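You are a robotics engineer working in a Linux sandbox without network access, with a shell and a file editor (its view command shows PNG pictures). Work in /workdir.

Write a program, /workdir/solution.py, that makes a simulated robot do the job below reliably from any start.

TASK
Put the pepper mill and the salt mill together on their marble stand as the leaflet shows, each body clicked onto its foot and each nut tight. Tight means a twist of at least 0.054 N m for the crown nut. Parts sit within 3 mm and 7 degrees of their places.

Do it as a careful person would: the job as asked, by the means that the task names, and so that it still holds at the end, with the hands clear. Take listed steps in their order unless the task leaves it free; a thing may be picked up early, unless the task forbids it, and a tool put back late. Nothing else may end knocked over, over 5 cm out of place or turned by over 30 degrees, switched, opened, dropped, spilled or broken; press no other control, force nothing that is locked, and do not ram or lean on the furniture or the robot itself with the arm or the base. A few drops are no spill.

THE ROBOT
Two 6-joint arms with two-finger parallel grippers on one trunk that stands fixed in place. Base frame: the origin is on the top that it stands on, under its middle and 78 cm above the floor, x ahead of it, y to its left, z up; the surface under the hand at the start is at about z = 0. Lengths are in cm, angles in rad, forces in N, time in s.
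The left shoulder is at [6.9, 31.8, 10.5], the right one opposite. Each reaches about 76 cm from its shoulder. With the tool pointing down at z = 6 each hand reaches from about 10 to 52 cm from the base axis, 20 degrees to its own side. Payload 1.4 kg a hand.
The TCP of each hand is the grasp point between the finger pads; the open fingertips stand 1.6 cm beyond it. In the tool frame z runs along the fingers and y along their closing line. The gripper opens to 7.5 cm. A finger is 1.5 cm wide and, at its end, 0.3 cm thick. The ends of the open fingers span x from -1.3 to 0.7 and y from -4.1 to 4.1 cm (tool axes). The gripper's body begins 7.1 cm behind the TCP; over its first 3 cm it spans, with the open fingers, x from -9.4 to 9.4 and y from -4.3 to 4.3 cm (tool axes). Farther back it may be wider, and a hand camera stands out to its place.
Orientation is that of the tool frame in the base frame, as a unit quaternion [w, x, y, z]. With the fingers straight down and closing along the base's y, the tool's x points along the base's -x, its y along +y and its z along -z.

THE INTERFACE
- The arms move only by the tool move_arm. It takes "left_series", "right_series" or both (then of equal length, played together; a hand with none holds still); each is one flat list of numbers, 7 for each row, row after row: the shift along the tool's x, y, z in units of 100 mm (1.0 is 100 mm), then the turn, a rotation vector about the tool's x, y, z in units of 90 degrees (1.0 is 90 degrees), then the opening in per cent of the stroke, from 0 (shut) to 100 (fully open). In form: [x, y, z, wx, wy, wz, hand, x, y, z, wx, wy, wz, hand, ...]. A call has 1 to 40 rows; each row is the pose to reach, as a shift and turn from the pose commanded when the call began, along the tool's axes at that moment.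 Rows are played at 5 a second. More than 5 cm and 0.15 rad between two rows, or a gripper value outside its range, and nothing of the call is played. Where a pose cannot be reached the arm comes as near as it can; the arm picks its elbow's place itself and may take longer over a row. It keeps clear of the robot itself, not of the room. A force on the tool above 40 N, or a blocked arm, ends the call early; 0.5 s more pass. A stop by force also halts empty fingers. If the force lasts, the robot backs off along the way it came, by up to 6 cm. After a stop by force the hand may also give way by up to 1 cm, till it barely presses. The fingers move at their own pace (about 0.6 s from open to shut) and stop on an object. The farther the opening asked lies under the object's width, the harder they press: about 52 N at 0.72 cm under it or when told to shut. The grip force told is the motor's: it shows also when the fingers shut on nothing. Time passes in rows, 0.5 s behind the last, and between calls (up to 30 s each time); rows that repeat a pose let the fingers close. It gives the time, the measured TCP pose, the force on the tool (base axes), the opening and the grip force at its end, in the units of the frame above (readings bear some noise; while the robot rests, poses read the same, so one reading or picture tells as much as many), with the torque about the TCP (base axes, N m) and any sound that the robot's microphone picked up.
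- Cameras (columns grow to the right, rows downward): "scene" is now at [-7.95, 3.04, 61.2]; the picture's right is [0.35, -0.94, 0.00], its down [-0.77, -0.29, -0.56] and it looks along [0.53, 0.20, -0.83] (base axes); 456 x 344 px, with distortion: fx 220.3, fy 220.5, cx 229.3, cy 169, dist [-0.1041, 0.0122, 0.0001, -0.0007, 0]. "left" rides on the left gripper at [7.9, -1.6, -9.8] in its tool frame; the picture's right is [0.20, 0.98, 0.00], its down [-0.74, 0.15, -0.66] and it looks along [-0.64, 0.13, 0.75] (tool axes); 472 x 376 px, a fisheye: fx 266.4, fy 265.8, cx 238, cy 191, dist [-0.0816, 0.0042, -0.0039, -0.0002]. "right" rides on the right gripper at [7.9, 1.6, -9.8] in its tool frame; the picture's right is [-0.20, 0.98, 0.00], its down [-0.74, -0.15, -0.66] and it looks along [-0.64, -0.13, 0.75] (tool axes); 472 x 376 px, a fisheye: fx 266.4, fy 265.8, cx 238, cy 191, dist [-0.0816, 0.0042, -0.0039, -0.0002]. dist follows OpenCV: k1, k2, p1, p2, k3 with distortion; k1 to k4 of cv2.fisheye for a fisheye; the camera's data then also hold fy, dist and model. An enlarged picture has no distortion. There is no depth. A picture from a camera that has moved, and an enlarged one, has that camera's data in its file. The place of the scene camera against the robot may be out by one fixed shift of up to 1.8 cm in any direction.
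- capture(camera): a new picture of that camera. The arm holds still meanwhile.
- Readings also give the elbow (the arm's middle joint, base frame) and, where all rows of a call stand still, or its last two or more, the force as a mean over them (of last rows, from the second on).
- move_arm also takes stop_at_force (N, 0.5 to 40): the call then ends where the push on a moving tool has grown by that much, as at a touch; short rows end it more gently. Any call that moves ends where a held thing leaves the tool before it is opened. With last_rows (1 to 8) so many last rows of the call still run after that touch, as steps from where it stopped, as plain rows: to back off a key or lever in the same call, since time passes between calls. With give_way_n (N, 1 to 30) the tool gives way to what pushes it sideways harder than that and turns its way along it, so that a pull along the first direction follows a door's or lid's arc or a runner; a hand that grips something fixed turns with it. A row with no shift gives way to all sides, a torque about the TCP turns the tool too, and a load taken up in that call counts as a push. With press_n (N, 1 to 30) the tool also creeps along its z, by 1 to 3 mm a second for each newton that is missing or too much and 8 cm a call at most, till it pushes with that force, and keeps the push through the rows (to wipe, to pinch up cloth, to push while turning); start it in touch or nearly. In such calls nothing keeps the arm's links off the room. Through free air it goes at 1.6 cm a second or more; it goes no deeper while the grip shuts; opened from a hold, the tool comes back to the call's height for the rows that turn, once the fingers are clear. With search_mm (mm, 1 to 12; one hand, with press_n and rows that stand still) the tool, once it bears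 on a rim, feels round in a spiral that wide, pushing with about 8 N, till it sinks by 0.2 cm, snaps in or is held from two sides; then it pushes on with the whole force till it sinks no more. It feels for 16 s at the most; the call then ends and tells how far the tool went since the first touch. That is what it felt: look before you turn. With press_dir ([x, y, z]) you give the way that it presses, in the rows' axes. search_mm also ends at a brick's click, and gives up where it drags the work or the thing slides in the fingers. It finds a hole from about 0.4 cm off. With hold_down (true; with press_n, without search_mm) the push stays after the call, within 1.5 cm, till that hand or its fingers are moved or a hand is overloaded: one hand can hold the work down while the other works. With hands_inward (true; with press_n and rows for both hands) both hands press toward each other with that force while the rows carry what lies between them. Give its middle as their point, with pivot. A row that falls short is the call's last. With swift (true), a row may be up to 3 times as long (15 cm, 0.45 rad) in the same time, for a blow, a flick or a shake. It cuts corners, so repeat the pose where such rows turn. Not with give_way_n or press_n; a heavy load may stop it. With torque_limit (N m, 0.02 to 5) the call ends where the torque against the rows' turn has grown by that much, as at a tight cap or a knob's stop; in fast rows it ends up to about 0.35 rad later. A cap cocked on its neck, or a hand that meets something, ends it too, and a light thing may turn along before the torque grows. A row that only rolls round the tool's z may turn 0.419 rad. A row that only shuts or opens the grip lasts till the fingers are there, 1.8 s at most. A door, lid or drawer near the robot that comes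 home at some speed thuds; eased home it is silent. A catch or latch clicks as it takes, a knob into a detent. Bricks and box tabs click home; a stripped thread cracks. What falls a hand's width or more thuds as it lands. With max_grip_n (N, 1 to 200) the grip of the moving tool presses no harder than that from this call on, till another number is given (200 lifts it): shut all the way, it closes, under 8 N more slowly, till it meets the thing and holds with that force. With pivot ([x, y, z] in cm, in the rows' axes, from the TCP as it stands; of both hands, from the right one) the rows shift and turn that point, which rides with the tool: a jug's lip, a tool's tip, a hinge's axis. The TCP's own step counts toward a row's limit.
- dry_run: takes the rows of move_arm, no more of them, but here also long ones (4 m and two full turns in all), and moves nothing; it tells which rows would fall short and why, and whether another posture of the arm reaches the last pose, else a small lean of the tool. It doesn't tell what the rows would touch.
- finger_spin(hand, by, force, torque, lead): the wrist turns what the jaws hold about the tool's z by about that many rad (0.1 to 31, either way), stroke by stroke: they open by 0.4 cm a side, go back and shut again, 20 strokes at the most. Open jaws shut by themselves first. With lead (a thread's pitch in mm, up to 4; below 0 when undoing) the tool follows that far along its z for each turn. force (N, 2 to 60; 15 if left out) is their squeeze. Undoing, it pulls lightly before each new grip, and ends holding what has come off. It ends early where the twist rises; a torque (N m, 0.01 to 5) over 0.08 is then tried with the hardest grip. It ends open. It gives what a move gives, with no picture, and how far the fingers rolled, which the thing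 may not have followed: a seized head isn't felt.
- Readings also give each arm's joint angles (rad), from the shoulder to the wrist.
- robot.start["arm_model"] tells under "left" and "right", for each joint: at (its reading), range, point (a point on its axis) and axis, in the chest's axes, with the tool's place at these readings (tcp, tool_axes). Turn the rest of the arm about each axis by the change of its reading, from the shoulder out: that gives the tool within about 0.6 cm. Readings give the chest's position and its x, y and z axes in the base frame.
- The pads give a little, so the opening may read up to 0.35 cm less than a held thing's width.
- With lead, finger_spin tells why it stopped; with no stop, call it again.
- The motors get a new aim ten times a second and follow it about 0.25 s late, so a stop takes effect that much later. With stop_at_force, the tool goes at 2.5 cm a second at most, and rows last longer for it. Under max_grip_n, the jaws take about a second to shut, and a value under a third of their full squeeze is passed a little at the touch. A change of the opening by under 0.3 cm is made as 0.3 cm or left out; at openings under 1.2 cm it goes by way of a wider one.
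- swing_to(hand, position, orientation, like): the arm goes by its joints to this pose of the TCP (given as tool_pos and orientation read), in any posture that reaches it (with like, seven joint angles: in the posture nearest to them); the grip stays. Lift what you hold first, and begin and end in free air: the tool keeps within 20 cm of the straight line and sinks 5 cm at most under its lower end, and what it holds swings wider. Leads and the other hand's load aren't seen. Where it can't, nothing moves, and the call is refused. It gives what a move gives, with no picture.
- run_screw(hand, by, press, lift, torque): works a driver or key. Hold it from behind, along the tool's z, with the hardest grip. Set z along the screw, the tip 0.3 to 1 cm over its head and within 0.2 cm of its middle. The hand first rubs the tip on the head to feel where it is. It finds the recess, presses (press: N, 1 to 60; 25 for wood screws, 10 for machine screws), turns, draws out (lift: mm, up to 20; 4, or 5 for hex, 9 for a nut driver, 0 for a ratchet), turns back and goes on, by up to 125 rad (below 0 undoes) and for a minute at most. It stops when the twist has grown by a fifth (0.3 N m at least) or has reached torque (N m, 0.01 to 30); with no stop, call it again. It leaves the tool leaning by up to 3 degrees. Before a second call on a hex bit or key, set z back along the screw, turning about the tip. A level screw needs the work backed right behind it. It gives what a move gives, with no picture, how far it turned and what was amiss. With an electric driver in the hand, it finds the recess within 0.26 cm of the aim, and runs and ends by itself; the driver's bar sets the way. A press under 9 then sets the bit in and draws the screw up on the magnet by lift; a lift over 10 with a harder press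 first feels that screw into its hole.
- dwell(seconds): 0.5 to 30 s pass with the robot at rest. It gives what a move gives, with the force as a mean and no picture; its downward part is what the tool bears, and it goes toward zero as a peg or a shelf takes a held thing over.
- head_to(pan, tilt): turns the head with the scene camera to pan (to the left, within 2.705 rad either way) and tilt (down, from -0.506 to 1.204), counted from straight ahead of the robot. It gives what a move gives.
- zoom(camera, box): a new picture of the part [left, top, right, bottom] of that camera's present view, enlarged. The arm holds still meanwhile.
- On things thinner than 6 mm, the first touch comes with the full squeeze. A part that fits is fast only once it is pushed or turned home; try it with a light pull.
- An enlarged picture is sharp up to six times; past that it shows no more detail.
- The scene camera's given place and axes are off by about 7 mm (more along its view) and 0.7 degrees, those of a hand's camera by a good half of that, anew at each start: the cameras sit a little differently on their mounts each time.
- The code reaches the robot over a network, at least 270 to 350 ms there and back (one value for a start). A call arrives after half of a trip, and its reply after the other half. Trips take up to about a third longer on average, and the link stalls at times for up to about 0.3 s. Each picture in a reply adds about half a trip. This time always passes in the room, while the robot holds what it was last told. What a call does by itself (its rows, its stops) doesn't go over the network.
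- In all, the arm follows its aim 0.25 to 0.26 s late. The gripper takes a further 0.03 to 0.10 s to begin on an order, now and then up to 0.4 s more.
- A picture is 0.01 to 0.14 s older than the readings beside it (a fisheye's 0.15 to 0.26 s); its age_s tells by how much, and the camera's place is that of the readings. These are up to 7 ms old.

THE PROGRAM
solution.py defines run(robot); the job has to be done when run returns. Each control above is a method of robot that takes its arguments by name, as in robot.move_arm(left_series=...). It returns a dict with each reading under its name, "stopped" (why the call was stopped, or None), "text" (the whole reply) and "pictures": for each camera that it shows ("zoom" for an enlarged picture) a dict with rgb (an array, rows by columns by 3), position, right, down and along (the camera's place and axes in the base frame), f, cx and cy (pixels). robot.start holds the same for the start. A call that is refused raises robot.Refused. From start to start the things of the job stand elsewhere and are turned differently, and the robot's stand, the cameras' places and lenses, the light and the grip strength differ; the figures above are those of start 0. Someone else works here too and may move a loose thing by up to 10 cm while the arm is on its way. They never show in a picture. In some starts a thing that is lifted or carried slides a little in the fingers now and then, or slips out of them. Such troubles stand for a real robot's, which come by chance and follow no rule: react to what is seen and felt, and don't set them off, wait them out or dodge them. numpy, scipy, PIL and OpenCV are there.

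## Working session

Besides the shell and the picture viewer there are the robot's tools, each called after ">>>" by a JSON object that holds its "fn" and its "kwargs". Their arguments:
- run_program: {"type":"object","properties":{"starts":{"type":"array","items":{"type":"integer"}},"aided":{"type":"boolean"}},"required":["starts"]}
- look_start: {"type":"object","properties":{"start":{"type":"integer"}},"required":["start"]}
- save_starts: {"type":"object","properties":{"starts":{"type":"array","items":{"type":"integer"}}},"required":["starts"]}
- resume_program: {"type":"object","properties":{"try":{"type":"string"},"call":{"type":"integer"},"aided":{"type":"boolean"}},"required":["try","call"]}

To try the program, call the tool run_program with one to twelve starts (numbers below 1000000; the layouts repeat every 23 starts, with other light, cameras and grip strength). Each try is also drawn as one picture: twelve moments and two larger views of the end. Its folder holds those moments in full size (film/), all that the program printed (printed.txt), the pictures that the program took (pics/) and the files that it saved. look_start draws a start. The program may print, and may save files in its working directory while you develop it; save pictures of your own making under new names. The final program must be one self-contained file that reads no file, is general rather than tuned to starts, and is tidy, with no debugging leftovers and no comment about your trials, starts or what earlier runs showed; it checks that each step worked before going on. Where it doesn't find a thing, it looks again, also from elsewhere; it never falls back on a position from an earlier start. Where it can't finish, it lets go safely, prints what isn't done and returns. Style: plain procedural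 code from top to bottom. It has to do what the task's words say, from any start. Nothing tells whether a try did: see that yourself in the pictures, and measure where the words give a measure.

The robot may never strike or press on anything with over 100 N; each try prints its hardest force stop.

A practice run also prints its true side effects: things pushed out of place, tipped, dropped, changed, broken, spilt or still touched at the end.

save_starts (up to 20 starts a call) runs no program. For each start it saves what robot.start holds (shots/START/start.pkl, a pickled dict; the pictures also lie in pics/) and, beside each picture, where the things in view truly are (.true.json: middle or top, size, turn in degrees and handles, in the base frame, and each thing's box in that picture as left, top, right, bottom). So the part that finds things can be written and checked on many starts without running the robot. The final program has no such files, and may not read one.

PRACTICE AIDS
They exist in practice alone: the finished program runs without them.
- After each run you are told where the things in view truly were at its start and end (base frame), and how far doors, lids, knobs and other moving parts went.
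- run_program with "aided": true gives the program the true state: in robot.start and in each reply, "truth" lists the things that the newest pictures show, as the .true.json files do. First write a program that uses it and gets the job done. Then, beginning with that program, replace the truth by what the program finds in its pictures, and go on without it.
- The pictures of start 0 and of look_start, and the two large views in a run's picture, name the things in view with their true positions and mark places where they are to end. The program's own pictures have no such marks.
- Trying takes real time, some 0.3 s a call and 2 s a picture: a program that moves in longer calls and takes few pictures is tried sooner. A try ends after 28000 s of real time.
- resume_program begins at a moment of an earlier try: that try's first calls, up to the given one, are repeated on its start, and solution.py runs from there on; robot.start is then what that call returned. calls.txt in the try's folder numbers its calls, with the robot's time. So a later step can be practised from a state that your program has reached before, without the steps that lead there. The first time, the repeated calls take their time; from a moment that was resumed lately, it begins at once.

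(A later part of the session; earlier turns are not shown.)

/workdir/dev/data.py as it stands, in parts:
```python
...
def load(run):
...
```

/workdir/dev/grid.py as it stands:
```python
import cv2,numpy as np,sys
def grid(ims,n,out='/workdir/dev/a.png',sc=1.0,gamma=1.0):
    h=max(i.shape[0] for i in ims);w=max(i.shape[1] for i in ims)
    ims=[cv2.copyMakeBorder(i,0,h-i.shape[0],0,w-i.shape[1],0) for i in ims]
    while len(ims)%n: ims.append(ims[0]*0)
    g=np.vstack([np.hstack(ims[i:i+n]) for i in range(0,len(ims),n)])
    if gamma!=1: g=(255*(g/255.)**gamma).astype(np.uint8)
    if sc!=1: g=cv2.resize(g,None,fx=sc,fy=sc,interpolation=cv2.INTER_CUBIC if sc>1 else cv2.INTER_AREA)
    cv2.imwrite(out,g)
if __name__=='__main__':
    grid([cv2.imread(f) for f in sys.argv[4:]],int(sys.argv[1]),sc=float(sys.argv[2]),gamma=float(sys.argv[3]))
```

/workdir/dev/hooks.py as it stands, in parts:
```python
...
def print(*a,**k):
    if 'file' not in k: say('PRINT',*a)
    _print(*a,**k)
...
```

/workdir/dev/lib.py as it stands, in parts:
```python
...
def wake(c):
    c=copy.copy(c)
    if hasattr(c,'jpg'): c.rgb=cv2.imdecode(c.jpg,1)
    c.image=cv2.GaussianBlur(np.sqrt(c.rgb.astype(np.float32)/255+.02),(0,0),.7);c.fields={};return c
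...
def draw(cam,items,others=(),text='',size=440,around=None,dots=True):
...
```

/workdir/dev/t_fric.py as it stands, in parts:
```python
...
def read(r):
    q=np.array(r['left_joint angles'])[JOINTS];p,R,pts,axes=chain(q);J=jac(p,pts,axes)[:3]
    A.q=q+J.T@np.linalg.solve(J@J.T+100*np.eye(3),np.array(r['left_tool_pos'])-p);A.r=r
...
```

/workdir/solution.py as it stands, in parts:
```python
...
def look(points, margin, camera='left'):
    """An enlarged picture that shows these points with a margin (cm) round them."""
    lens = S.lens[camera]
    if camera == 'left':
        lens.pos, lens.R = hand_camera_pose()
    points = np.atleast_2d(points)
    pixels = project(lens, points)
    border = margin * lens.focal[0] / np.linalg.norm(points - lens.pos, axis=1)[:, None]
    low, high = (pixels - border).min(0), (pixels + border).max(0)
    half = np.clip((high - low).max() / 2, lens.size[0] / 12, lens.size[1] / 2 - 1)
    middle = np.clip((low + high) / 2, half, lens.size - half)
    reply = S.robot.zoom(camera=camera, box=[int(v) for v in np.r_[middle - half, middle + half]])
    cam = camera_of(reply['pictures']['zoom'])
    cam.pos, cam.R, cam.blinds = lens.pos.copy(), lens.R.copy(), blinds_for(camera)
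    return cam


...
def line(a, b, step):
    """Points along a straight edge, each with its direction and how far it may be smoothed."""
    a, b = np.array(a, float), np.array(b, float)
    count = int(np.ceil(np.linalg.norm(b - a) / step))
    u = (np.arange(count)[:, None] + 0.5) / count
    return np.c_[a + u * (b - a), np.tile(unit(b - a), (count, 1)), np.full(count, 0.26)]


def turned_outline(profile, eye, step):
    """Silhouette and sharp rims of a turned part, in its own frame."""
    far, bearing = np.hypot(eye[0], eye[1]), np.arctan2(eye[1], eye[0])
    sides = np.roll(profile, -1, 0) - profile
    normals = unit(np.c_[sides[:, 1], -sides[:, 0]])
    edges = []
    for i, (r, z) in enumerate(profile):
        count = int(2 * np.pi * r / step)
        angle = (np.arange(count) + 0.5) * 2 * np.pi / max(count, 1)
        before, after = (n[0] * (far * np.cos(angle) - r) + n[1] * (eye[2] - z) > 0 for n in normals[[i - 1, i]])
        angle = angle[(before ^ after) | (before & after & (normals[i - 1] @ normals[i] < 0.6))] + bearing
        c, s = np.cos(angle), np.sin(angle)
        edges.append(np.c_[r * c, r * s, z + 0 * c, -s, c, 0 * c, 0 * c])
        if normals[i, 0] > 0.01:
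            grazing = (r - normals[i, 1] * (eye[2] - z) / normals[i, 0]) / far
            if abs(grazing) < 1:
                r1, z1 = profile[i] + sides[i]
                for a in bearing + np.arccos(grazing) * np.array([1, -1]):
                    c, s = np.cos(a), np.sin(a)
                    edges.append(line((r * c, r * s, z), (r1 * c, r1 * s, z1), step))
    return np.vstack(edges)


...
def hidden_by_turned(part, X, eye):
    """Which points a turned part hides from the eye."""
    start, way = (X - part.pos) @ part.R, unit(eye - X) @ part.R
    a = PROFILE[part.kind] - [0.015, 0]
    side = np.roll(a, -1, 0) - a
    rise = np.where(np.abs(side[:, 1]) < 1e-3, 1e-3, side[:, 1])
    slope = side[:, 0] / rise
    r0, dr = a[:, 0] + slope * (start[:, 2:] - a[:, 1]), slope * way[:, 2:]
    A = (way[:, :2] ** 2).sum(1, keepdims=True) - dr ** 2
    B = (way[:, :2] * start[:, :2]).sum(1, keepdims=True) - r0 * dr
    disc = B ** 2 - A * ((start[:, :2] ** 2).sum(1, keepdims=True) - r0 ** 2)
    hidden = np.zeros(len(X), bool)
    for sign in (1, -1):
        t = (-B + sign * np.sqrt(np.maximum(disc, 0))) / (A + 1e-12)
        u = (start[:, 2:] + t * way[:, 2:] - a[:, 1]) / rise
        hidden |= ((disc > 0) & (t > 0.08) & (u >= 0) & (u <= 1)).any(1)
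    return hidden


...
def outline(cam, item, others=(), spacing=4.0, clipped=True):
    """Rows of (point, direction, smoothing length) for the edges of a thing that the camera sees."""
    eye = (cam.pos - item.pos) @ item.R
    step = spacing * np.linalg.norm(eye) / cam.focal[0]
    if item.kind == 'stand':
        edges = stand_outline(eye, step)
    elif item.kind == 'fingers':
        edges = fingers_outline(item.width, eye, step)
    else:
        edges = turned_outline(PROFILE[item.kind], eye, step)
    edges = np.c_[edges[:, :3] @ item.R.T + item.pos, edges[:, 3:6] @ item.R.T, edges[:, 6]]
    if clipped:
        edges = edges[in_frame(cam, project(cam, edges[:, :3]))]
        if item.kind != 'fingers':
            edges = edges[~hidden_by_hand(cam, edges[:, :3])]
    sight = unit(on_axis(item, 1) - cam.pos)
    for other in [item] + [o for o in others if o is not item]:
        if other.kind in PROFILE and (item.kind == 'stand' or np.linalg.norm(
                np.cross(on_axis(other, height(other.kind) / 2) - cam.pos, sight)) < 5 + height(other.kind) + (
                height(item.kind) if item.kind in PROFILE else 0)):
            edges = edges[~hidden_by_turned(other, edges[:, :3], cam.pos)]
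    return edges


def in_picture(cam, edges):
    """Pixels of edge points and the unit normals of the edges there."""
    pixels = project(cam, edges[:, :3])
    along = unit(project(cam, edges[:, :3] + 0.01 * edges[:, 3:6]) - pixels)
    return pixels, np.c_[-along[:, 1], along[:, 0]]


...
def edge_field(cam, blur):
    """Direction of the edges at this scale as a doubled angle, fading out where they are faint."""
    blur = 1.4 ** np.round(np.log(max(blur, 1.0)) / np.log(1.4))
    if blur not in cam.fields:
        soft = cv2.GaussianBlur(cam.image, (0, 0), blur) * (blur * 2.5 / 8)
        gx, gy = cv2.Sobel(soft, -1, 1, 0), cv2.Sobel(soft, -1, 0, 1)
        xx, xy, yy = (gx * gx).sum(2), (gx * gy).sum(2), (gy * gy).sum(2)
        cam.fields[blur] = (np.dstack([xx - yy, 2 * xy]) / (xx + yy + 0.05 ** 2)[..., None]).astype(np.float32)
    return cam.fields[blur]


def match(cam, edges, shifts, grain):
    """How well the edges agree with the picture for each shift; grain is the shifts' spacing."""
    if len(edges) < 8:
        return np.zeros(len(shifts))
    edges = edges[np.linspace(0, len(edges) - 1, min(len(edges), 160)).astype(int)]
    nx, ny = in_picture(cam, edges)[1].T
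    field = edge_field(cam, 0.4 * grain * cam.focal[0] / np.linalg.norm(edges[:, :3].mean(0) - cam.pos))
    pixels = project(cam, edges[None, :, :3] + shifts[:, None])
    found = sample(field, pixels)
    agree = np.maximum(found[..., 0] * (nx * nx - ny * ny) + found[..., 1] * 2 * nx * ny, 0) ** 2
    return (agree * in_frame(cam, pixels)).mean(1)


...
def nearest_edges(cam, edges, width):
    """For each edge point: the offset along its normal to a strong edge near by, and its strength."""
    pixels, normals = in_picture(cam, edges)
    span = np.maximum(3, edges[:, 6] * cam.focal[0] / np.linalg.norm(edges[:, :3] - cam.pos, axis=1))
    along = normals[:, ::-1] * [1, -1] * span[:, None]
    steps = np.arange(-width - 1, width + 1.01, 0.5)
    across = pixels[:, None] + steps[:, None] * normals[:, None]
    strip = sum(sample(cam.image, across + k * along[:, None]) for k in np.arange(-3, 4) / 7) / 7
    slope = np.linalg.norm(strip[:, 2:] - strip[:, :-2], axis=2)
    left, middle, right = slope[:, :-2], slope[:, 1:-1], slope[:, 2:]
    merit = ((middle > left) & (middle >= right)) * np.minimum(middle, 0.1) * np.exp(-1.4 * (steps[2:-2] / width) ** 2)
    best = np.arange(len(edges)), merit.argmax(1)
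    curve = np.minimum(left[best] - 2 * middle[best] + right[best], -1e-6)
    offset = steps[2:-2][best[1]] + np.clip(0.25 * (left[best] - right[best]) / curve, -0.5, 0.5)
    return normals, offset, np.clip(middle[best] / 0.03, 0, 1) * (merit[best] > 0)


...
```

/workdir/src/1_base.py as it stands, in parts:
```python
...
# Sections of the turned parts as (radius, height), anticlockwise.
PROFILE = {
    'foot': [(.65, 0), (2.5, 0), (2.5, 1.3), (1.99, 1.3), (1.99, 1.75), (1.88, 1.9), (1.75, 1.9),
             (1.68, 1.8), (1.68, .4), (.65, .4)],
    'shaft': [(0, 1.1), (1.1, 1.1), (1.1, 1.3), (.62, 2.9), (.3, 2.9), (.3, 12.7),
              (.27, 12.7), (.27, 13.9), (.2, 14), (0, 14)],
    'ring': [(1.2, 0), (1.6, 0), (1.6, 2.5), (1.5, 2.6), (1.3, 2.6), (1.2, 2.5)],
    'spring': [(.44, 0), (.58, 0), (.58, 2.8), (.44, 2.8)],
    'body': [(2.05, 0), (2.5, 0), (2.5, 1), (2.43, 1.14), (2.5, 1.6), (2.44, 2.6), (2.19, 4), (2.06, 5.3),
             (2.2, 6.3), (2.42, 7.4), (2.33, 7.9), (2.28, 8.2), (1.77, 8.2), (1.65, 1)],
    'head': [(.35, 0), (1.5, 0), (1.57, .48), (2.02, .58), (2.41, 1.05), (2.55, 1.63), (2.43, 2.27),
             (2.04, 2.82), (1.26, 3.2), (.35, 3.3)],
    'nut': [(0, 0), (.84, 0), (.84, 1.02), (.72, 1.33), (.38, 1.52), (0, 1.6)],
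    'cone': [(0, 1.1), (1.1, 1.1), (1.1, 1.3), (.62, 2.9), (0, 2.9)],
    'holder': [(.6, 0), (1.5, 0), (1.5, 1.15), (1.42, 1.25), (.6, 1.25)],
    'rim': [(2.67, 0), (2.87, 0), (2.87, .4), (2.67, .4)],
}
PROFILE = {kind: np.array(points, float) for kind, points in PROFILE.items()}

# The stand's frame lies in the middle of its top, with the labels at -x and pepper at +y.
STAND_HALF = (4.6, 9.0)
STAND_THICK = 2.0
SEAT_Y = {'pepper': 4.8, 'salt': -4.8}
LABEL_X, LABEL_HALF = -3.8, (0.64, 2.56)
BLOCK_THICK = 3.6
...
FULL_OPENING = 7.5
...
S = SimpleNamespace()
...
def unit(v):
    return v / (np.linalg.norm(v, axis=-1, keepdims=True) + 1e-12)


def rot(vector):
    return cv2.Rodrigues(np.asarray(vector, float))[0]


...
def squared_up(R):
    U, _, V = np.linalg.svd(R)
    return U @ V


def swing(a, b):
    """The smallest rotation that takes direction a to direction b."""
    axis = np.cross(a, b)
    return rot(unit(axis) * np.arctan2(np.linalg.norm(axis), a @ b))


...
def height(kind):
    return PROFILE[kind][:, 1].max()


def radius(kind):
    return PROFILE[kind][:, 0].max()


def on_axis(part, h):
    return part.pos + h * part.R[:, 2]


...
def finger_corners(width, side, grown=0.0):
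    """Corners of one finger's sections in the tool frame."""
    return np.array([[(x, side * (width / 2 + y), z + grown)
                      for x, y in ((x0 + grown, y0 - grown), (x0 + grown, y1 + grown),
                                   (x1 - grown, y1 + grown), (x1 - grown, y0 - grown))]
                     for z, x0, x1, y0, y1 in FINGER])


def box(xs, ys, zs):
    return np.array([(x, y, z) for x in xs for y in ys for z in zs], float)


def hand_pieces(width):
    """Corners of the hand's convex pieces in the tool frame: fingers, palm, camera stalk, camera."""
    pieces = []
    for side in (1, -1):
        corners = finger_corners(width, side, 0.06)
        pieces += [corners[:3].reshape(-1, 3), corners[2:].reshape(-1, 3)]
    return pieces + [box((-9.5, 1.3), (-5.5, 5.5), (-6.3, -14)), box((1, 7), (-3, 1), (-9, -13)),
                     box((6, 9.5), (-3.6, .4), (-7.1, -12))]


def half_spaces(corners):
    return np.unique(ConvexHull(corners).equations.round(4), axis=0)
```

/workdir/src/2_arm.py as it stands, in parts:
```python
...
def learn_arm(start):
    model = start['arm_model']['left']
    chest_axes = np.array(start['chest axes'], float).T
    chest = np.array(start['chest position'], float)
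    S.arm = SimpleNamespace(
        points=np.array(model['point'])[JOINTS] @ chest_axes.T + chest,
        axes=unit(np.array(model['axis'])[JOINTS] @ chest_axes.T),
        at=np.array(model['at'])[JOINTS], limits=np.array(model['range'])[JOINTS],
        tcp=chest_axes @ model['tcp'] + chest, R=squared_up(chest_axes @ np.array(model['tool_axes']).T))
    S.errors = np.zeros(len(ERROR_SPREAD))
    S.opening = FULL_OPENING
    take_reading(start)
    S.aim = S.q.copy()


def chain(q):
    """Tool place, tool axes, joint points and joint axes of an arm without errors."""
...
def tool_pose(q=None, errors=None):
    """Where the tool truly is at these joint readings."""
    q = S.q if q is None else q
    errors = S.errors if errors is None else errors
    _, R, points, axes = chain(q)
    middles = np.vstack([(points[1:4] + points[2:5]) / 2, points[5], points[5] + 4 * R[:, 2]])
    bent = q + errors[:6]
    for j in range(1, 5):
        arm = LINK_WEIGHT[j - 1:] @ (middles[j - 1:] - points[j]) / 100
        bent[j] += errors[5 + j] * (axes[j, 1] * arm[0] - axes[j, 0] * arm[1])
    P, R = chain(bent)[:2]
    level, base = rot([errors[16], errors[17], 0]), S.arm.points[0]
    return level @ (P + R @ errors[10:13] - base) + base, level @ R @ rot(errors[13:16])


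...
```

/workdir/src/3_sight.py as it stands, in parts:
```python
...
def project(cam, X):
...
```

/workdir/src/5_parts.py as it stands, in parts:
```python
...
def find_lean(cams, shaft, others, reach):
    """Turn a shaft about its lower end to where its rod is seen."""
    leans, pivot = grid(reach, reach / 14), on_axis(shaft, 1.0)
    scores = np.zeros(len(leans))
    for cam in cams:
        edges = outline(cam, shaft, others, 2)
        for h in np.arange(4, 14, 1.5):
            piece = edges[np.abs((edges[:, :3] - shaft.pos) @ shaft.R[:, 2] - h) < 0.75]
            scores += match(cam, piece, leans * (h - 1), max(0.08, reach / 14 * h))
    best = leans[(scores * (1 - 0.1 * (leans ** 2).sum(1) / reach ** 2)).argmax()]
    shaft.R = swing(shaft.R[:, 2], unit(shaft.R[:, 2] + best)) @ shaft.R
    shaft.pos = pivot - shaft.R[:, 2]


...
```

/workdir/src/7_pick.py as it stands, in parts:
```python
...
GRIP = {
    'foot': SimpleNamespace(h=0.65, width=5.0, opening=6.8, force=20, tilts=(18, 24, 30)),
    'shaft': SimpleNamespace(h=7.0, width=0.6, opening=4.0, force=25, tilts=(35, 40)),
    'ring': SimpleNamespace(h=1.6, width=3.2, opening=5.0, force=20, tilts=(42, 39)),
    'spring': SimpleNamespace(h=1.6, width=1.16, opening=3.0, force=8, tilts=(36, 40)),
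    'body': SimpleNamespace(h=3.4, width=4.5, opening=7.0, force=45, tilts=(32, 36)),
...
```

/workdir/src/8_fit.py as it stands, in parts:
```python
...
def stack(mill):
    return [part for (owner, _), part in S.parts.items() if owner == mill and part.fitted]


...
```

```bash
cd /workdir/dev; cat > d2.py <<'E'
from lib import *
L=pickle.load(open('../runs/021_start13/log.pkl','rb'))
k=0
for i,(n,a,r) in enumerate(L):
    if n=='zoom' and (i<12 or 60<i<75 or 278<i<290):
        p=r['pictures']['zoom'];im=cv2.imdecode(p['rgb'],1);print(i,a,im.shape,p['f'],p['cx'],p['cy'],r.get('time_s'),[x for x in r.keys() if x not in L[1][2]])
print(L[281][2]['text'][:600])
print(L[0][2]['pictures']['scene'].keys())
E
python3 d2.py; sed -n 275,292p ../runs/021_start13/calls.txt | cut -c1-100
```

```text
4 {'camera': 'left', 'box': [127, 101, 340, 314]} (472, 472, 3) 492.9 247.5 193.6 None ['1.85 times; it has an f, cx and cy of its own']
5 {'camera': 'scene', 'box': [122, 62, 335, 275]} (347, 456, 3) 345.2 229.0 174.3 None ['1.55 times; it has an f, cx and cy of its own']
6 {'camera': 'scene', 'box': [246, 140, 326, 220]} (347, 456, 3) 943.3 -17.7 125.2 None ['4.23 times; it has an f, cx and cy of its own']
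7 {'camera': 'scene', 'box': [245, 141, 325, 221]} (347, 456, 3) 943.3 -13.3 121.0 None ['4.23 times; it has an f, cx and cy of its own']
8 {'camera': 'scene', 'box': [250, 160, 334, 244]} (347, 456, 3) 889.0 -30.1 36.6 None ['3.99 times; it has an f, cx and cy of its own']
9 {'camera': 'scene', 'box': [87, 39, 265, 217]} (347, 456, 3) 403.3 334.3 255.7 None ['1.81 times; it has an f, cx and cy of its own']
10 {'camera': 'scene', 'box': [107, 120, 183, 196]} (347, 456, 3) 981.7 609.7 223.8 None ['4.40 times; it has an f, cx and cy of its own']
11 {'camera': 'scene', 'box': [108, 121, 184, 197]} (347, 456, 3) 982.9 605.1 219.2 None ['4.41 times; it has an f, cx and cy of its own']
61 {'camera': 'left', 'box': [139, 77, 319, 257]} (472, 472, 3) 606.8 262.3 304.9 None ['2.28 times; it has an f, cx and cy of its own']
67 {'camera': 'left', 'box': [147, 61, 311, 225]} (472, 472, 3) 653.6 264.3 380.9 None ['2.45 times; it has an f, cx and cy of its own']
68 {'camera': 'scene', 'box': [235, 86, 311, 162]} (347, 456, 3) 985.4 29.0 377.7 None ['4.42 times; it has an f, cx and cy of its own']
71 {'camera': 'left', 'box': [163, 79, 303, 218]} (472, 472, 3) 802.5 253.7 383.6 None ['3.01 times; it has an f, cx and cy of its own']
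72 {'camera': 'scene', 'box': [235, 87, 311, 163]} (347, 456, 3) 986.7 29.0 373.3 None ['4.42 times; it has an f, cx and cy of its own']
280 {'camera': 'left', 'box': [138, 0, 351, 213]} (472, 472, 3) 403.1 217.8 432.8 None ['1.51 times; it has an f, cx and cy of its own']
281 {'camera': 'scene', 'box': [239, 67, 315, 143]} (347, 456, 3) 965.7 13.5 459.4 None ['4.33 times; it has an f, cx and cy of its own']
285 {'camera': 'left', 'box': [163, 19, 346, 202]} (472, 472, 3) 508.8 187.5 449.1 None ['1.91 times; it has an f, cx and cy of its own']
286 {'camera': 'scene', 'box': [239, 69, 315, 145]} (347, 456, 3) 968.1 13.2 451.0 None ['4.34 times; it has an f, cx and cy of its own']
288 {'camera': 'left', 'box': [161, 22, 340, 202]} (472, 472, 3) 528.9 198.5 448.4 None ['1.99 times; it has an f, cx and cy of its own']
289 {'camera': 'scene', 'box': [239, 69, 315, 145]} (347, 456, 3) 968.1 13.2 451.0 None ['4.34 times; it has an f, cx and cy of its own']
4.33 times; it has an f, cx and cy of its own
dict_keys(['position', 'right', 'down', 'along', 'f', 'cx', 'cy', 'fy', 'dist', 'model', 'age_s', 'rgb'])
275 552.1 s move_arm
276 553.4 s move_arm
277 556.8 s move_arm
278 558.8 s move_arm
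279 564.0 s move_arm
280 564.3 s zoom
281 564.8 s zoom
282 566.8 s move_arm
283 570.3 s move_arm
284 573.7 s move_arm
285 574.1 s zoom
286 574.6 s zoom
287 577.7 s move_arm
288 578.0 s zoom
289 578.6 s zoom
290 581.4 s move_arm
291 581.8 s zoom
292 582.2 s zoom
```

```bash
cd /workdir/dev; cat > b4.py <<'E'
import lib
from lib import *
W,SC,P,ST=pickle.load(open('bundle.pkl','rb'));PROFILE.update(P);vars(lib).update(ST)
def pieces(width):
    out=hand_pieces(width)[:4]
    cam=np.array([7.9,-1.6,-9.8])
    return out+[box((-9.3,1.0),(-4.4,4.4),(-6.3,-10.5)),box((-7.4,-1.4),(-3,3),(-10.5,-19)),np.vstack([box((-1.5,),(-1.6,-.6),(-13,-14)),box((8,),(-2.1,-1.1),(-10.3,-11.3))]),box((7.3,10.3),(-3.1,-.1),(-9,-12.2))]
ims=[]
for a in sys.argv[1:]:
    run,kind,k=a.split(':');w=[w for w in W if w.run.endswith('t'+run) and w.items[0].kind==kind][int(k)]
    m=pickle.load(open(sorted(glob.glob(f'../runs/{w.run}/ck_*'))[0],'rb'))['mount'];h=w.cams[0];R=h.R@m.R.T;Pp=h.pos-R@m.pos
    c=wake(w.cams[1]);im=draw(c,[],(),f'{run} {w.n}',800,None,False)[:610].copy();k=800/c.size.max()
    for p in pieces(GRIP[kind].width):
        uv=(project(c,p@R.T+Pp)*k).astype(np.int32);cv2.polylines(im,[cv2.convexHull(uv)],True,(0,255,0),1)
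    ims.append(im);print(m.pos)
montage(ims,2)
E
python3 b4.py 2:foot:1 13:foot:1 13:ring:9 13:nut:2
```

```text
[ 7.79 -1.21 -9.76]
[ 7.49 -1.14 -9.21]
[ 7.49 -1.14 -9.21]
[ 7.49 -1.14 -9.21]
```

View /workdir/dev/a.png

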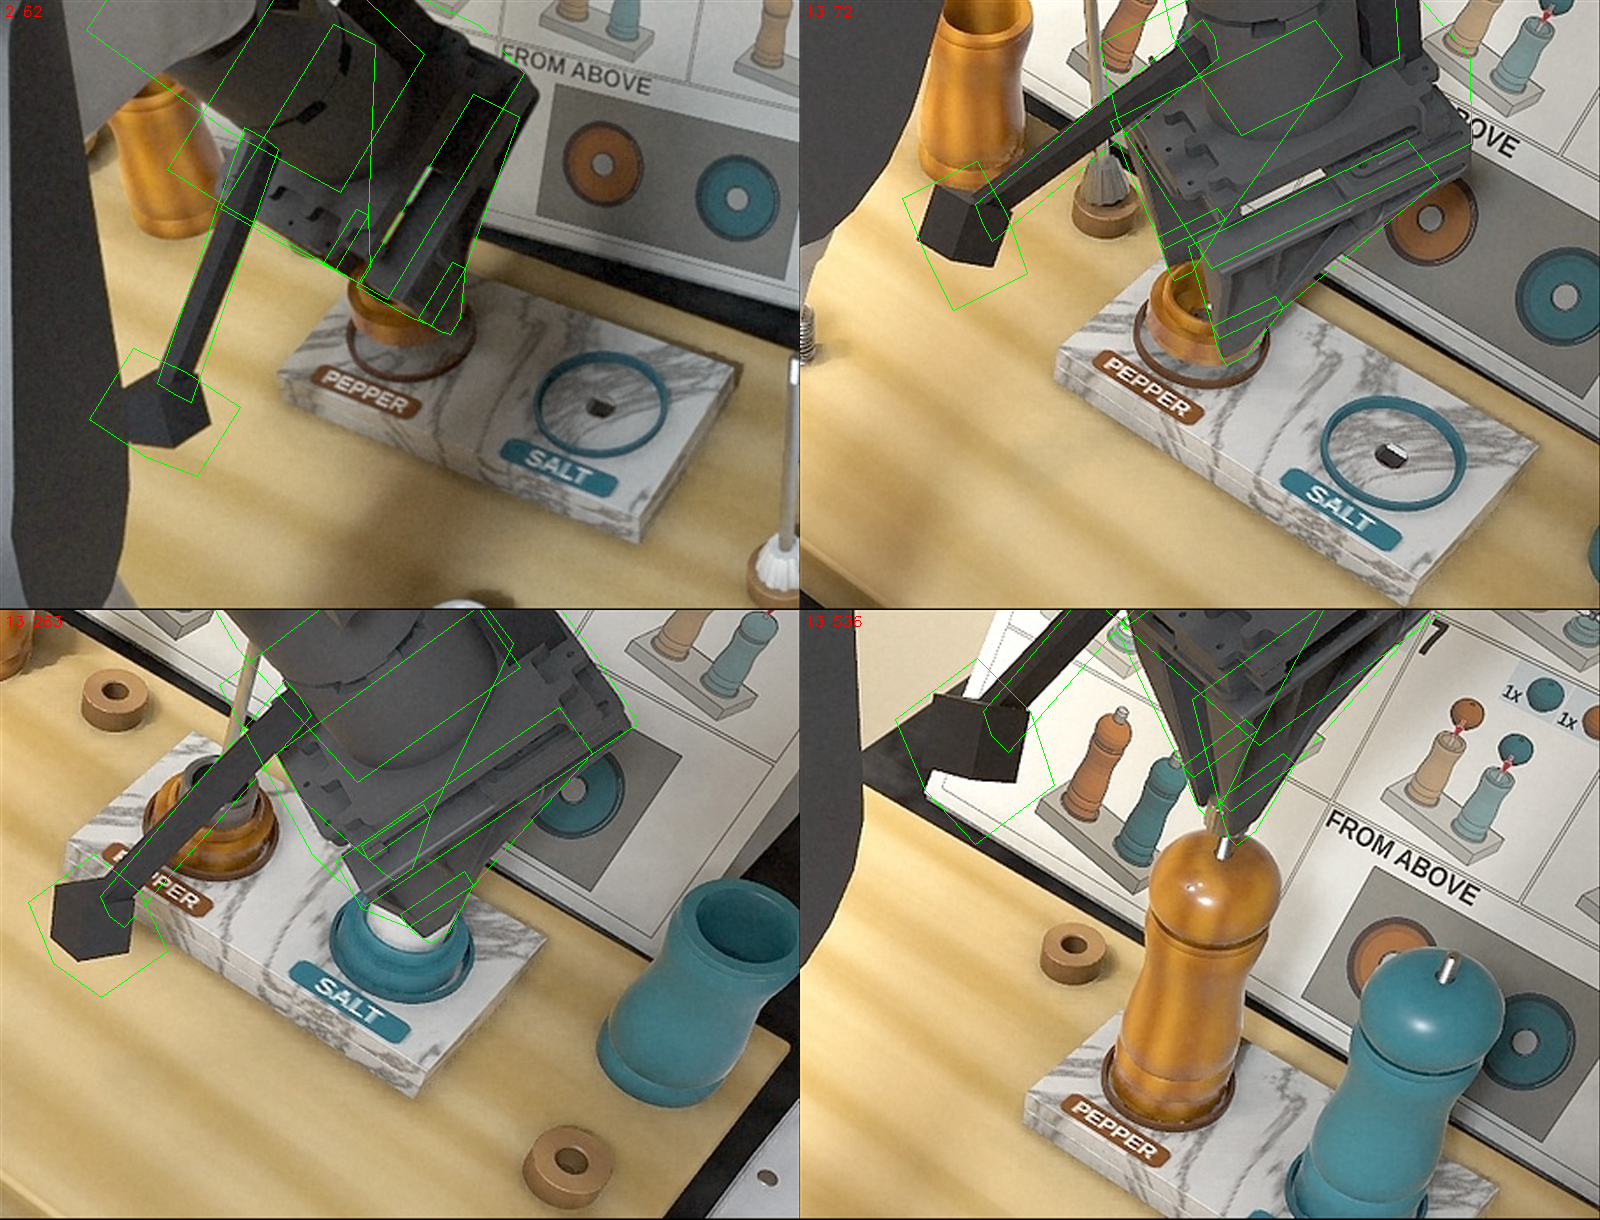

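```bash
cd /workdir; mkdir -p old; cp -r src old/src_021; python3 - <<'E'
import re
p='src/1_base.py';s=open(p).read()
a=s.index("PROFILE = {");b=s.index("PROFILE = {kind")
s=s[:a]+'''PROFILE = {
    'foot': [(.65, 0), (2.49, 0), (2.49, 1.3), (1.99, 1.3), (1.99, 1.77), (1.88, 1.9), (1.75, 1.9),
             (1.68, 1.8), (1.68, .4), (.65, .4)],
    'shaft': [(0, 1.2), (1.11, 1.2), (1.13, 1.48), (.7, 2.71), (.3, 2.71), (.3, 12.72),
              (.28, 12.72), (.28, 13.89), (.18, 14), (0, 14)],
    'ring': [(1.2, 0), (1.5, 0), (1.6, .09), (1.6, 2.51), (1.5, 2.6), (1.3, 2.6), (1.2, 2.49)],
    'spring': [(.49, 0), (.56, 0), (.59, .07), (.59, 2.73), (.56, 2.8), (.49, 2.8), (.46, 2.73), (.46, .07)],
    'body': [(2.05, 0), (2.51, 0), (2.51, 1), (2.47, 1.14), (2.5, 1.6), (2.46, 2.52), (2.19, 4), (2.08, 5.22),
             (2.22, 6.28), (2.43, 7.43), (2.38, 7.9), (2.29, 8.2), (1.79, 8.2), (1.65, 1)],
    'head': [(.35, 0), (1.5, 0), (1.57, .48), (2.06, .59), (2.44, 1.08), (2.54, 1.67), (2.42, 2.27),
             (2.05, 2.83), (1.31, 3.22), (.35, 3.3)],
    'nut': [(0, 0), (.83, 0), (.83, 1.02), (.74, 1.33), (.39, 1.53), (0, 1.6)],
    'cone': [(0, 1.2), (1.11, 1.2), (1.13, 1.48), (.7, 2.71), (0, 2.71)],
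    'holder': [(.6, 0), (1.5, 0), (1.5, 1.15), (1.42, 1.25), (.6, 1.25)],
    'rim': [(2.66, 0), (2.88, 0), (2.88, .4), (2.66, .4)],
}
'''+s[b:]
s=s.replace("STAND_HALF = (4.6, 9.0)","STAND_HALF = (4.59, 9.0)").replace("-3.8, (0.64, 2.56)","-3.77, (0.64, 2.66)")
a=s.index("def hand_pieces");b=s.index("def half_spaces")
s=s[:a]+'''def hand_pieces(width):
    """Corners of the hand's convex pieces in the tool frame: fingers, palm, wrist, camera stalk, camera."""
    pieces = []
    for side in (1, -1):
        corners = finger_corners(width, side, 0.04)
        pieces += [corners[:3].reshape(-1, 3), corners[2:].reshape(-1, 3)]
    stalk = np.vstack([box([-1.5], (-1.9, -.6), (-13, -14.2)), box([8], (-2.1, -.9), (-10.3, -11.5))])
    return pieces + [box((-9.5, 1.1), (-4.6, 4.6), (-6.3, -10.5)), box((-7.5, -1.3), (-3.1, 3.1), (-10.5, -19)),
                     stalk, box((7.2, 10.2), (-3, 0), (-8.6, -12.2))]


'''+s[b:]
open(p,'w').write(s)

p='src/2_arm.py';s=open(p).read()
s=s.replace("    S.opening = FULL_OPENING\n","    S.drift = np.zeros(3)\n    S.opening = FULL_OPENING\n")
s=s.replace('"""Where the tool truly is at these joint readings."""','"""Where the tool truly is at these joint readings. The drift is the error last seen near by."""')
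s=s.replace("    return level @ (P + R @ errors[10:13] - base) + base, level","    return level @ (P + R @ errors[10:13] - base) + base + S.drift, level")
open(p,'w').write(s)
E
cat > src/3_sight.py <<'E'
# ---------------------------------------------------------------- pictures

def camera_of(picture):
    image = np.sqrt(picture['rgb'].astype(np.float32) / 255 + 0.02)
    return SimpleNamespace(
        pos=np.array(picture['position'], float),
        R=squared_up(np.c_[picture['right'], picture['down'], picture['along']]),
        focal=np.array([picture['f'], picture.get('fy', picture['f'])]),
        centre=np.array([picture['cx'], picture['cy']]), size=np.array(image.shape[1::-1]),
        model=picture.get('model'), dist=picture.get('dist'),
        rgb=picture['rgb'], image=cv2.GaussianBlur(image, (0, 0), 0.7), fields={}, blinds=[])


def project(cam, X):
    v = (X - cam.pos) @ cam.R
    xy = v[..., :2] / np.maximum(v[..., 2:], 1e-3)
    if cam.model:
        r = np.linalg.norm(xy, axis=-1, keepdims=True) + 1e-9
        bent = np.arctan(r) if cam.model == 'fisheye' else r
        xy = xy * bent / r * (1 + cam.dist[0] * bent ** 2 + cam.dist[1] * bent ** 4)
    return xy * cam.focal + cam.centre


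def in_frame(cam, pixels, border=3):
    return ((pixels > border) & (pixels < cam.size - 1 - border)).all(-1)


def ray_axes(cam, point):
    """The camera's axes, turned to look straight at a point."""
    return swing(cam.R[:, 2], unit(point - cam.pos)) @ cam.R


def hand_camera_pose(q=None, errors=None):
    P, R = tool_pose(q, errors)
    return P + R @ S.mount.pos, R @ S.mount.R


def blinds_for(camera):
    """Half-spaces, in a camera's frame, of the convex pieces of the arm that hide things from it."""
    lens, (P, R) = S.lens[camera], tool_pose()
    pieces = [piece @ R.T + P for piece in hand_pieces(S.width)]
    if camera == 'left':
        pieces = pieces[:5]
    else:
        joints, cube = chain(S.q)[2][1:], box(*[(-3.2, 3.2)] * 3)
        pieces += [np.vstack([a + cube, b + cube]) for a, b in zip(joints, joints[1:])]
    return [half_spaces((piece - lens.pos) @ lens.R) for piece in pieces]


def look(points, margin, camera='left'):
    """An enlarged picture that shows these points with a margin (cm) round them."""
    lens = S.lens[camera]
    if camera == 'left':
        lens.pos, lens.R = hand_camera_pose()
    points = np.atleast_2d(points)
    pixels = project(lens, points)
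    border = margin * lens.focal[0] / np.linalg.norm(points - lens.pos, axis=1)[:, None]
    low, high = (pixels - border).min(0), (pixels + border).max(0)
    shape = lens.size if camera == 'scene' else np.full(2, lens.size[1])
    half = shape / 2 * np.clip(((high - low) / shape).max(), 1 / 6.5, 0.99)
    middle = np.clip((low + high) / 2, half, lens.size - half)
    reply = S.robot.zoom(camera=camera, box=[int(v) for v in np.r_[middle - half, middle + half]])
    cam = camera_of(reply['pictures']['zoom'])
    cam.pos, cam.R, cam.blinds = lens.pos.copy(), lens.R.copy(), blinds_for(camera)
    return cam


def sample(image, pixels):
    pixels = pixels.astype(np.float32)
    return cv2.remap(image, pixels[..., 0], pixels[..., 1], cv2.INTER_LINEAR, borderMode=cv2.BORDER_REPLICATE)


# ---------------------------------------------------------------- outlines

def line(a, b, step):
    """Points along a straight edge, each with its direction and how far it may be smoothed."""
    a, b = np.array(a, float), np.array(b, float)
    count = int(np.ceil(np.linalg.norm(b - a) / step))
    u = (np.arange(count)[:, None] + 0.5) / count
    return np.c_[a + u * (b - a), np.tile(unit(b - a), (count, 1)), np.full(count, 0.26)]


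def arc(r, z, angle):
    """Edge points on a level circle round the axis."""
    c, s = np.cos(angle), np.sin(angle)
    return np.c_[r * c, r * s, z + 0 * c, -s, c, 0 * c, 0 * c]


def turned_outline(profile, eye, step):
    """Silhouette and sharp rims of a turned part, in its own frame."""
    far, bearing = np.hypot(eye[0], eye[1]), np.arctan2(eye[1], eye[0])
    sides = np.roll(profile, -1, 0) - profile
    normals = unit(np.c_[sides[:, 1], -sides[:, 0]])
    edges = []
    for i, (r, z) in enumerate(profile):
        count = int(2 * np.pi * r / step)
        angle = (np.arange(count) + 0.5) * 2 * np.pi / max(count, 1)
        before, after = (n[0] * (far * np.cos(angle) - r) + n[1] * (eye[2] - z) > 0 for n in normals[[i - 1, i]])
        sharp = normals[i - 1] @ normals[i] < 0.6
        edges.append(arc(r, z, angle[(before ^ after) | (before & after & sharp)] + bearing))
        if normals[i, 0] > 0.01:
            grazing = (r - normals[i, 1] * (eye[2] - z) / normals[i, 0]) / far
            if abs(grazing) < 1:
                r1, z1 = profile[i] + sides[i]
                for a in bearing + np.arccos(grazing) * np.array([1, -1]):
                    c, s = np.cos(a), np.sin(a)
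                    edges.append(line((r * c, r * s, z), (r1 * c, r1 * s, z1), step))
    return np.vstack(edges)


def coils_outline(eye):
    """The run of a spring's coils all over its near side."""
    angle = np.arctan2(eye[1], eye[0]) + np.linspace(-1.15, 1.15, 7)
    return np.vstack([arc(radius('spring'), z, angle) for z in np.linspace(0.05, height('spring') - 0.05, 31)])


def stand_outline(eye, step):
    (hx, hy), (lx, ly), edges = STAND_HALF, LABEL_HALF, []
    for side, y in zip((1, -1), SEAT_Y.values()):
        z = -STAND_THICK * (side * eye[0] > hx)
        edges.append(line((side * hx, -hy, z), (side * hx, hy, z), step))
        z = -STAND_THICK * (side * eye[1] > hy)
        edges.append(line((-hx, side * hy, z), (hx, side * hy, z), step))
        for k in (1, -1):
            edges.append(line((LABEL_X + k * lx, y - ly + .5, 0), (LABEL_X + k * lx, y + ly - .5, 0), step))
            edges.append(line((LABEL_X - .2, y + k * ly, 0), (LABEL_X + .2, y + k * ly, 0), step))
        angle = np.arange(0, 2 * np.pi, step / radius('rim'))
        near = np.cos(angle) * eye[0] + np.sin(angle) * (eye[1] - y) > 0
        for r, raised in ((PROFILE['rim'][0, 0], near), (radius('rim'), ~near)):
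            edges.append(arc(r, height('rim') * raised, angle) + y * np.eye(7)[1])
    return np.vstack(edges)


def fingers_outline(width, eye, step):
    edges = []
    for side in (1, -1):
        corners = finger_corners(width, side)
        for level, (a, b) in enumerate(zip(corners[:-2], corners[1:-1])):
            normals = np.cross(np.roll(a, -1, 0) - a, b - a)
            normals *= np.sign(((a - a.mean(0)) * normals).sum(1))[:, None]
            facing = ((eye - a) * normals).sum(1) > 0
            edges += [line(a[k], b[k], step) for k in range(4) if facing[k] != facing[k - 1]]
            edges += [line(a[k], a[(k + 1) % 4], step / 2) for k in range(4) if facing[k] and level == 0]
    return np.vstack(edges)


def hidden_by_turned(part, X, eye):
    """Which points a turned part hides from the eye."""
    start, way = (X - part.pos) @ part.R, unit(eye - X) @ part.R
    a = PROFILE[part.kind] - [0.015, 0]
    side = np.roll(a, -1, 0) - a
    rise = np.where(np.abs(side[:, 1]) < 1e-3, 1e-3, side[:, 1])
    slope = side[:, 0] / rise
    r0, dr = a[:, 0] + slope * (start[:, 2:] - a[:, 1]), slope * way[:, 2:]
    A = (way[:, :2] ** 2).sum(1, keepdims=True) - dr ** 2
    B = (way[:, :2] * start[:, :2]).sum(1, keepdims=True) - r0 * dr
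    disc = B ** 2 - A * ((start[:, :2] ** 2).sum(1, keepdims=True) - r0 ** 2)
    hidden = np.zeros(len(X), bool)
    for sign in (1, -1):
        t = (-B + sign * np.sqrt(np.maximum(disc, 0))) / (A + 1e-12)
        u = (start[:, 2:] + t * way[:, 2:] - a[:, 1]) / rise
        hidden |= ((disc > 0) & (t > 0.08) & (u >= 0) & (u <= 1)).any(1)
    return hidden


def hidden_by_hand(cam, X):
    V, hidden = (X - cam.pos) @ cam.R, np.zeros(len(X), bool)
    for planes in cam.blinds:
        away = V @ planes[:, :3].T
        t = -planes[:, 3] / (away + 1e-12)
        hidden |= np.where(away < 0, t, 0).max(1).clip(0) < np.where(away >= 0, t, 1).min(1).clip(None, 1)
    return hidden


def outline(cam, item, others=(), spacing=4.0, clipped=True, coils=False):
    """Rows of (point, direction, smoothing length) for the edges of a thing that the camera sees."""
    eye = (cam.pos - item.pos) @ item.R
    step = spacing * np.linalg.norm(eye) / cam.focal[0]
    if item.kind == 'stand':
        edges = stand_outline(eye, step)
    elif item.kind == 'fingers':
        edges = fingers_outline(item.width, eye, step)
    else:
        edges = turned_outline(PROFILE[item.kind], eye, step)
    if coils and item.kind == 'spring':
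        edges = np.vstack([turned_outline(PROFILE['spring'], eye, 0.08), coils_outline(eye)])
    edges = np.c_[edges[:, :3] @ item.R.T + item.pos, edges[:, 3:6] @ item.R.T, edges[:, 6]]
    if clipped:
        edges = edges[in_frame(cam, project(cam, edges[:, :3]))]
        if item.kind != 'fingers':
            edges = edges[~hidden_by_hand(cam, edges[:, :3])]
    sight = unit(on_axis(item, 1) - cam.pos)
    for other in [item] + [o for o in others if o is not item]:
        if other.kind in PROFILE and (item.kind == 'stand' or np.linalg.norm(
                np.cross(on_axis(other, height(other.kind) / 2) - cam.pos, sight)) < 5 + height(other.kind) + (
                height(item.kind) if item.kind in PROFILE else 0)):
            edges = edges[~hidden_by_turned(other, edges[:, :3], cam.pos)]
    return edges


def in_picture(cam, edges):
    """Pixels of edge points and the unit normals of the edges there."""
    pixels = project(cam, edges[:, :3])
    along = unit(project(cam, edges[:, :3] + 0.01 * edges[:, 3:6]) - pixels)
    return pixels, np.c_[-along[:, 1], along[:, 0]]


# ---------------------------------------------------------------- matching

def edge_field(cam, blur):
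    """Direction of the edges at this scale as a doubled angle, fading out where they are faint."""
    blur = 1.4 ** np.round(np.log(max(blur, 1.0)) / np.log(1.4))
    if blur not in cam.fields:
        soft = cv2.GaussianBlur(cam.image, (0, 0), blur) * (blur * 2.5 / 8)
        gx, gy = cv2.Sobel(soft, -1, 1, 0), cv2.Sobel(soft, -1, 0, 1)
        xx, xy, yy = (gx * gx).sum(2), (gx * gy).sum(2), (gy * gy).sum(2)
        cam.fields[blur] = (np.dstack([xx - yy, 2 * xy]) / (xx + yy + 0.05 ** 2)[..., None]).astype(np.float32)
    return cam.fields[blur]


def match(cam, edges, shifts, grain):
    """How well the edges agree with the picture for each shift; grain is the shifts' spacing."""
    if len(edges) < 8:
        return np.zeros(len(shifts))
    edges = edges[np.linspace(0, len(edges) - 1, min(len(edges), 160)).astype(int)]
    nx, ny = in_picture(cam, edges)[1].T
    field = edge_field(cam, 0.4 * grain * cam.focal[0] / np.linalg.norm(edges[:, :3].mean(0) - cam.pos))
    pixels = project(cam, edges[None, :, :3] + shifts[:, None])
    found = sample(field, pixels)
    agree = np.maximum(found[..., 0] * (nx * nx - ny * ny) + found[..., 1] * 2 * nx * ny, 0) ** 2
    return (agree * in_frame(cam, pixels)).mean(1)


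def grid(reach, grain, depth=0.0, layer=1.0):
    """Points of a level grid, or of several such layers."""
    u, w = (np.arange(-round(span / step), round(span / step) + 1) * step
            for span, step in ((reach, grain), (depth, layer)))
    return np.stack(np.meshgrid(u, u, w), -1).reshape(-1, 3)


def best_shift(cams, items, others, reach, axes, depth=0.0):
    """The shift at which the items' outlines match best, and how well they do.

    It is sought within `reach` along the first two axes and within `depth` along the third.
    """
    others = items + [o for o in others if not any(o is item for item in items)]
    outlines = [np.vstack([outline(cam, item, others, 2.5, coils=True) for item in items]) for cam in cams]
    weights = np.array([min(len(edges), 60) for edges in outlines]) + 1e-6
    shift, grain, layer = np.zeros(3), max(reach / 12, 0.05), max(depth / 6, 0.1)
    for steps in (grid(reach, grain, depth, layer), grid(1.4 * grain, grain / 3, min(depth, 2 * layer), layer / 3)):
        shifts = shift + steps
        scores = weights @ [match(cam, edges, shifts @ axes.T, grain) for cam, edges in zip(cams, outlines)]
        scores *= 1 - 0.1 * ((shifts / [reach, reach, depth + 1e-6]) ** 2).sum(1)
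        shift, grain = shifts[scores.argmax()], grain / 3
    return axes @ shift, scores.max() / weights.sum()


def snap(cams, item, others, reach, axes=np.eye(3), depth=0.0):
    shift, score = best_shift(cams, [item], others, reach, axes, depth)
    item.pos = item.pos + shift
    return score


def nearest_edges(cam, edges, width):
    """For each edge point: the offset along its normal to a strong edge near by, and its strength."""
    pixels, normals = in_picture(cam, edges)
    span = np.maximum(3, edges[:, 6] * cam.focal[0] / np.linalg.norm(edges[:, :3] - cam.pos, axis=1))
    along = normals[:, ::-1] * [1, -1] * span[:, None]
    steps = np.arange(-width - 1, width + 1.01, 0.5)
    across = pixels[:, None] + steps[:, None] * normals[:, None]
    strip = sum(sample(cam.image, across + k * along[:, None]) for k in np.arange(-3, 4) / 7) / 7
    slope = np.linalg.norm(strip[:, 2:] - strip[:, :-2], axis=2)
    left, middle, right = slope[:, :-2], slope[:, 1:-1], slope[:, 2:]
    merit = ((middle > left) & (middle >= right)) * np.minimum(middle, 0.1) * np.exp(-1.4 * (steps[2:-2] / width) ** 2)
    best = np.arange(len(edges)), merit.argmax(1)
    curve = np.minimum(left[best] - 2 * middle[best] + right[best], -1e-6)
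    offset = steps[2:-2][best[1]] + np.clip(0.25 * (left[best] - right[best]) / curve, -0.5, 0.5)
    return normals, offset, np.clip(middle[best] / 0.03, 0, 1) * (merit[best] > 0)


def slack(movers, about, shift=0.0, turn=0.0, axes=np.eye(3)):
    """How far things or cameras may be, together, from their supposed pose: along and about the axes."""
    basis = np.zeros((6, 6))
    basis[:3, :3], basis[3:, 3:] = axes * shift, axes * turn
    return movers, np.array(about), basis


def refine(cams, items, slacks, others=(), widths=(0.25, 0.15, 0.1, 0.05, 0.03)):
    """Move what has slack until the outlines of the items lie on picture edges, sought within the widths.

    Each item gets `support`, the share of its outline that is confirmed. Returns the first slack's covariance.
    """
    others = list(items) + [o for o in others if not any(o is item for item in items)]
    spent = np.zeros(6 * len(slacks))
    for reach in widths:
        found = [np.zeros((0, len(spent) + 4))]
        for cam in cams:
            width = np.clip(reach * cam.focal[0] / np.linalg.norm(items[0].pos - cam.pos), 2.5, 14)
            for number, item in enumerate(items):
                edges = outline(cam, item, others, 4.0 if cam is cams[0] else 2.0)
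                if not len(edges):
                    continue
                normals, offset, strength = nearest_edges(cam, edges, width)
                X = edges[:, :3]
                pull = np.stack([((project(cam, X + 1e-3 * e) - project(cam, X)) * normals).sum(1) / 1e-3
                                 for e in np.eye(3)], 1)
                found.append(np.column_stack(
                    [sum((mover is item) - (mover is cam) for mover in movers)
                     * np.c_[pull, np.cross(X - about, pull)] @ basis for movers, about, basis in slacks]
                    + [offset, strength, np.tile([max(0.8, 0.35 * width), number], (len(X), 1))]))
        found, change = np.vstack(found), np.zeros(len(spent))
        J, (offset, strength, scale, owner) = found[:, :-4], found[:, -4:].T
        for _ in range(8):
            weight = strength / (1 + ((offset - J @ change) / scale) ** 2) ** 2 / (3 * scale) ** 2
            information = J.T @ (J * weight[:, None]) + np.eye(len(spent))
            change = np.linalg.solve(information, J.T @ (weight * offset) - spent)
        spent += change
        for (movers, about, basis), amounts in zip(slacks, change.reshape(-1, 6)):
            shift, turn = (basis @ amounts)[:3], rot((basis @ amounts)[3:])
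            for mover in movers:
                mover.pos, mover.R = about + turn @ (mover.pos - about) + shift, turn @ mover.R
    confirmed = strength * (np.abs(offset - J @ change) < 1.8 * scale)
    for number, item in enumerate(items):
        item.support = confirmed[owner == number].sum() / max((owner == number).sum(), 20)
    basis = slacks[0][2]
    return basis @ np.linalg.inv(information)[:6, :6] @ basis.T


E
python3 - <<'E'
p='/workdir/src/5_parts.py';s=open(p).read()
s=s.replace("    leans, pivot = grid(reach, reach / 14), on_axis(shaft, 1.0)","    leans, pivot = grid(reach, reach / 14), on_axis(shaft, 1.0)")
open(p,'w').write(s)
E
grep -n "snap(\|best_shift(\|slack(\|refine(\|grid(" src/[4-8]*.py | cut -c1-170
```

```text
src/4_survey.py:31:        fingers = max(guesses, key=lambda guess: snap(cam, guess, (), 1.4, cam.R))
src/4_survey.py:32:        refine([cam], [fingers], [slack(fingers, [.5] * 3)])
src/4_survey.py:48:        shifts = grid(24, 0.6)
src/4_survey.py:56:                snap(close, stand, (), 2.0)
src/4_survey.py:57:                refine([close], [stand], [slack(stand, [1, 1, 1], [.01, .01, .1])])
src/4_survey.py:73:        snap(cam, stand, others, reach)
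src/4_survey.py:74:        spread = refine([cam], [stand], [slack(stand, [reach] * 3, [.03 * reach] * 3)], others,
src/5_parts.py:83:    shifts, found = grid(3, grain), []
src/5_parts.py:84:    for tile in np.r_[S.stand.pos[:2], board_z()] + grid(42, 6):
src/5_parts.py:98:            shifts = grid(0.6, 0.1)
src/5_parts.py:107:    leans, pivot = grid(reach, reach / 14), on_axis(shaft, 1.0)
src/5_parts.py:126:        cam.pos -= best_shift(cam, [holder, thing('cone', shaft.pos)], things(shaft), 1.8, cam.R)[0]
src/5_parts.py:129:    refine(cams, [shaft, holder], [slack(shaft, [.05] * 3, [.05, .05, 0], about=on_axis(shaft, 1)),
src/5_parts.py:130:                                   *[slack(cam, [.2] * 3) for cam in cams]], things())
src/7_pick.py:70:        shift = best_shift(cam, [part.holder, part], things(), reach, np.eye(3))[0]
src/7_pick.py:73:        refine([cam], [part, part.holder], [slack(part, [.2, .2, .1], [.02, .02, 0]),
src/7_pick.py:74:                                            slack(part.holder, [.2, .2, .1])], things())
src/7_pick.py:76:        snap(cam, part, things(), reach)
src/7_pick.py:77:        refine([cam], [part], [slack(part, [.3, .3, .2])], things(), (14, 10, 7, 5, 4, 3, 2.5))
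src/8_fit.py:97:        cam.pos -= best_shift(cam, fixed + [S.stand], others, reach + 0.2, cam.R)[0]
src/8_fit.py:98:    snap(cams[0], part, others, reach + 0.2, cams[0].R)
src/8_fit.py:99:    slacks = [slack(part, [.3] * 3, [.03, .08, .03], tool_pose()[1], on_axis(part, GRIP[part.kind].h)),
src/8_fit.py:100:              *[slack(cam, [.2] * 3) for cam in cams],
src/8_fit.py:101:              *[slack(t, [.05, .05, .02], np.array([.012, .012, 0]) * (t.kind == 'shaft')) for t in fixed]]
src/8_fit.py:102:    refine(cams, [part] + fixed + [S.stand], slacks, others, (14, 9, 6, 4, 2.5))
```

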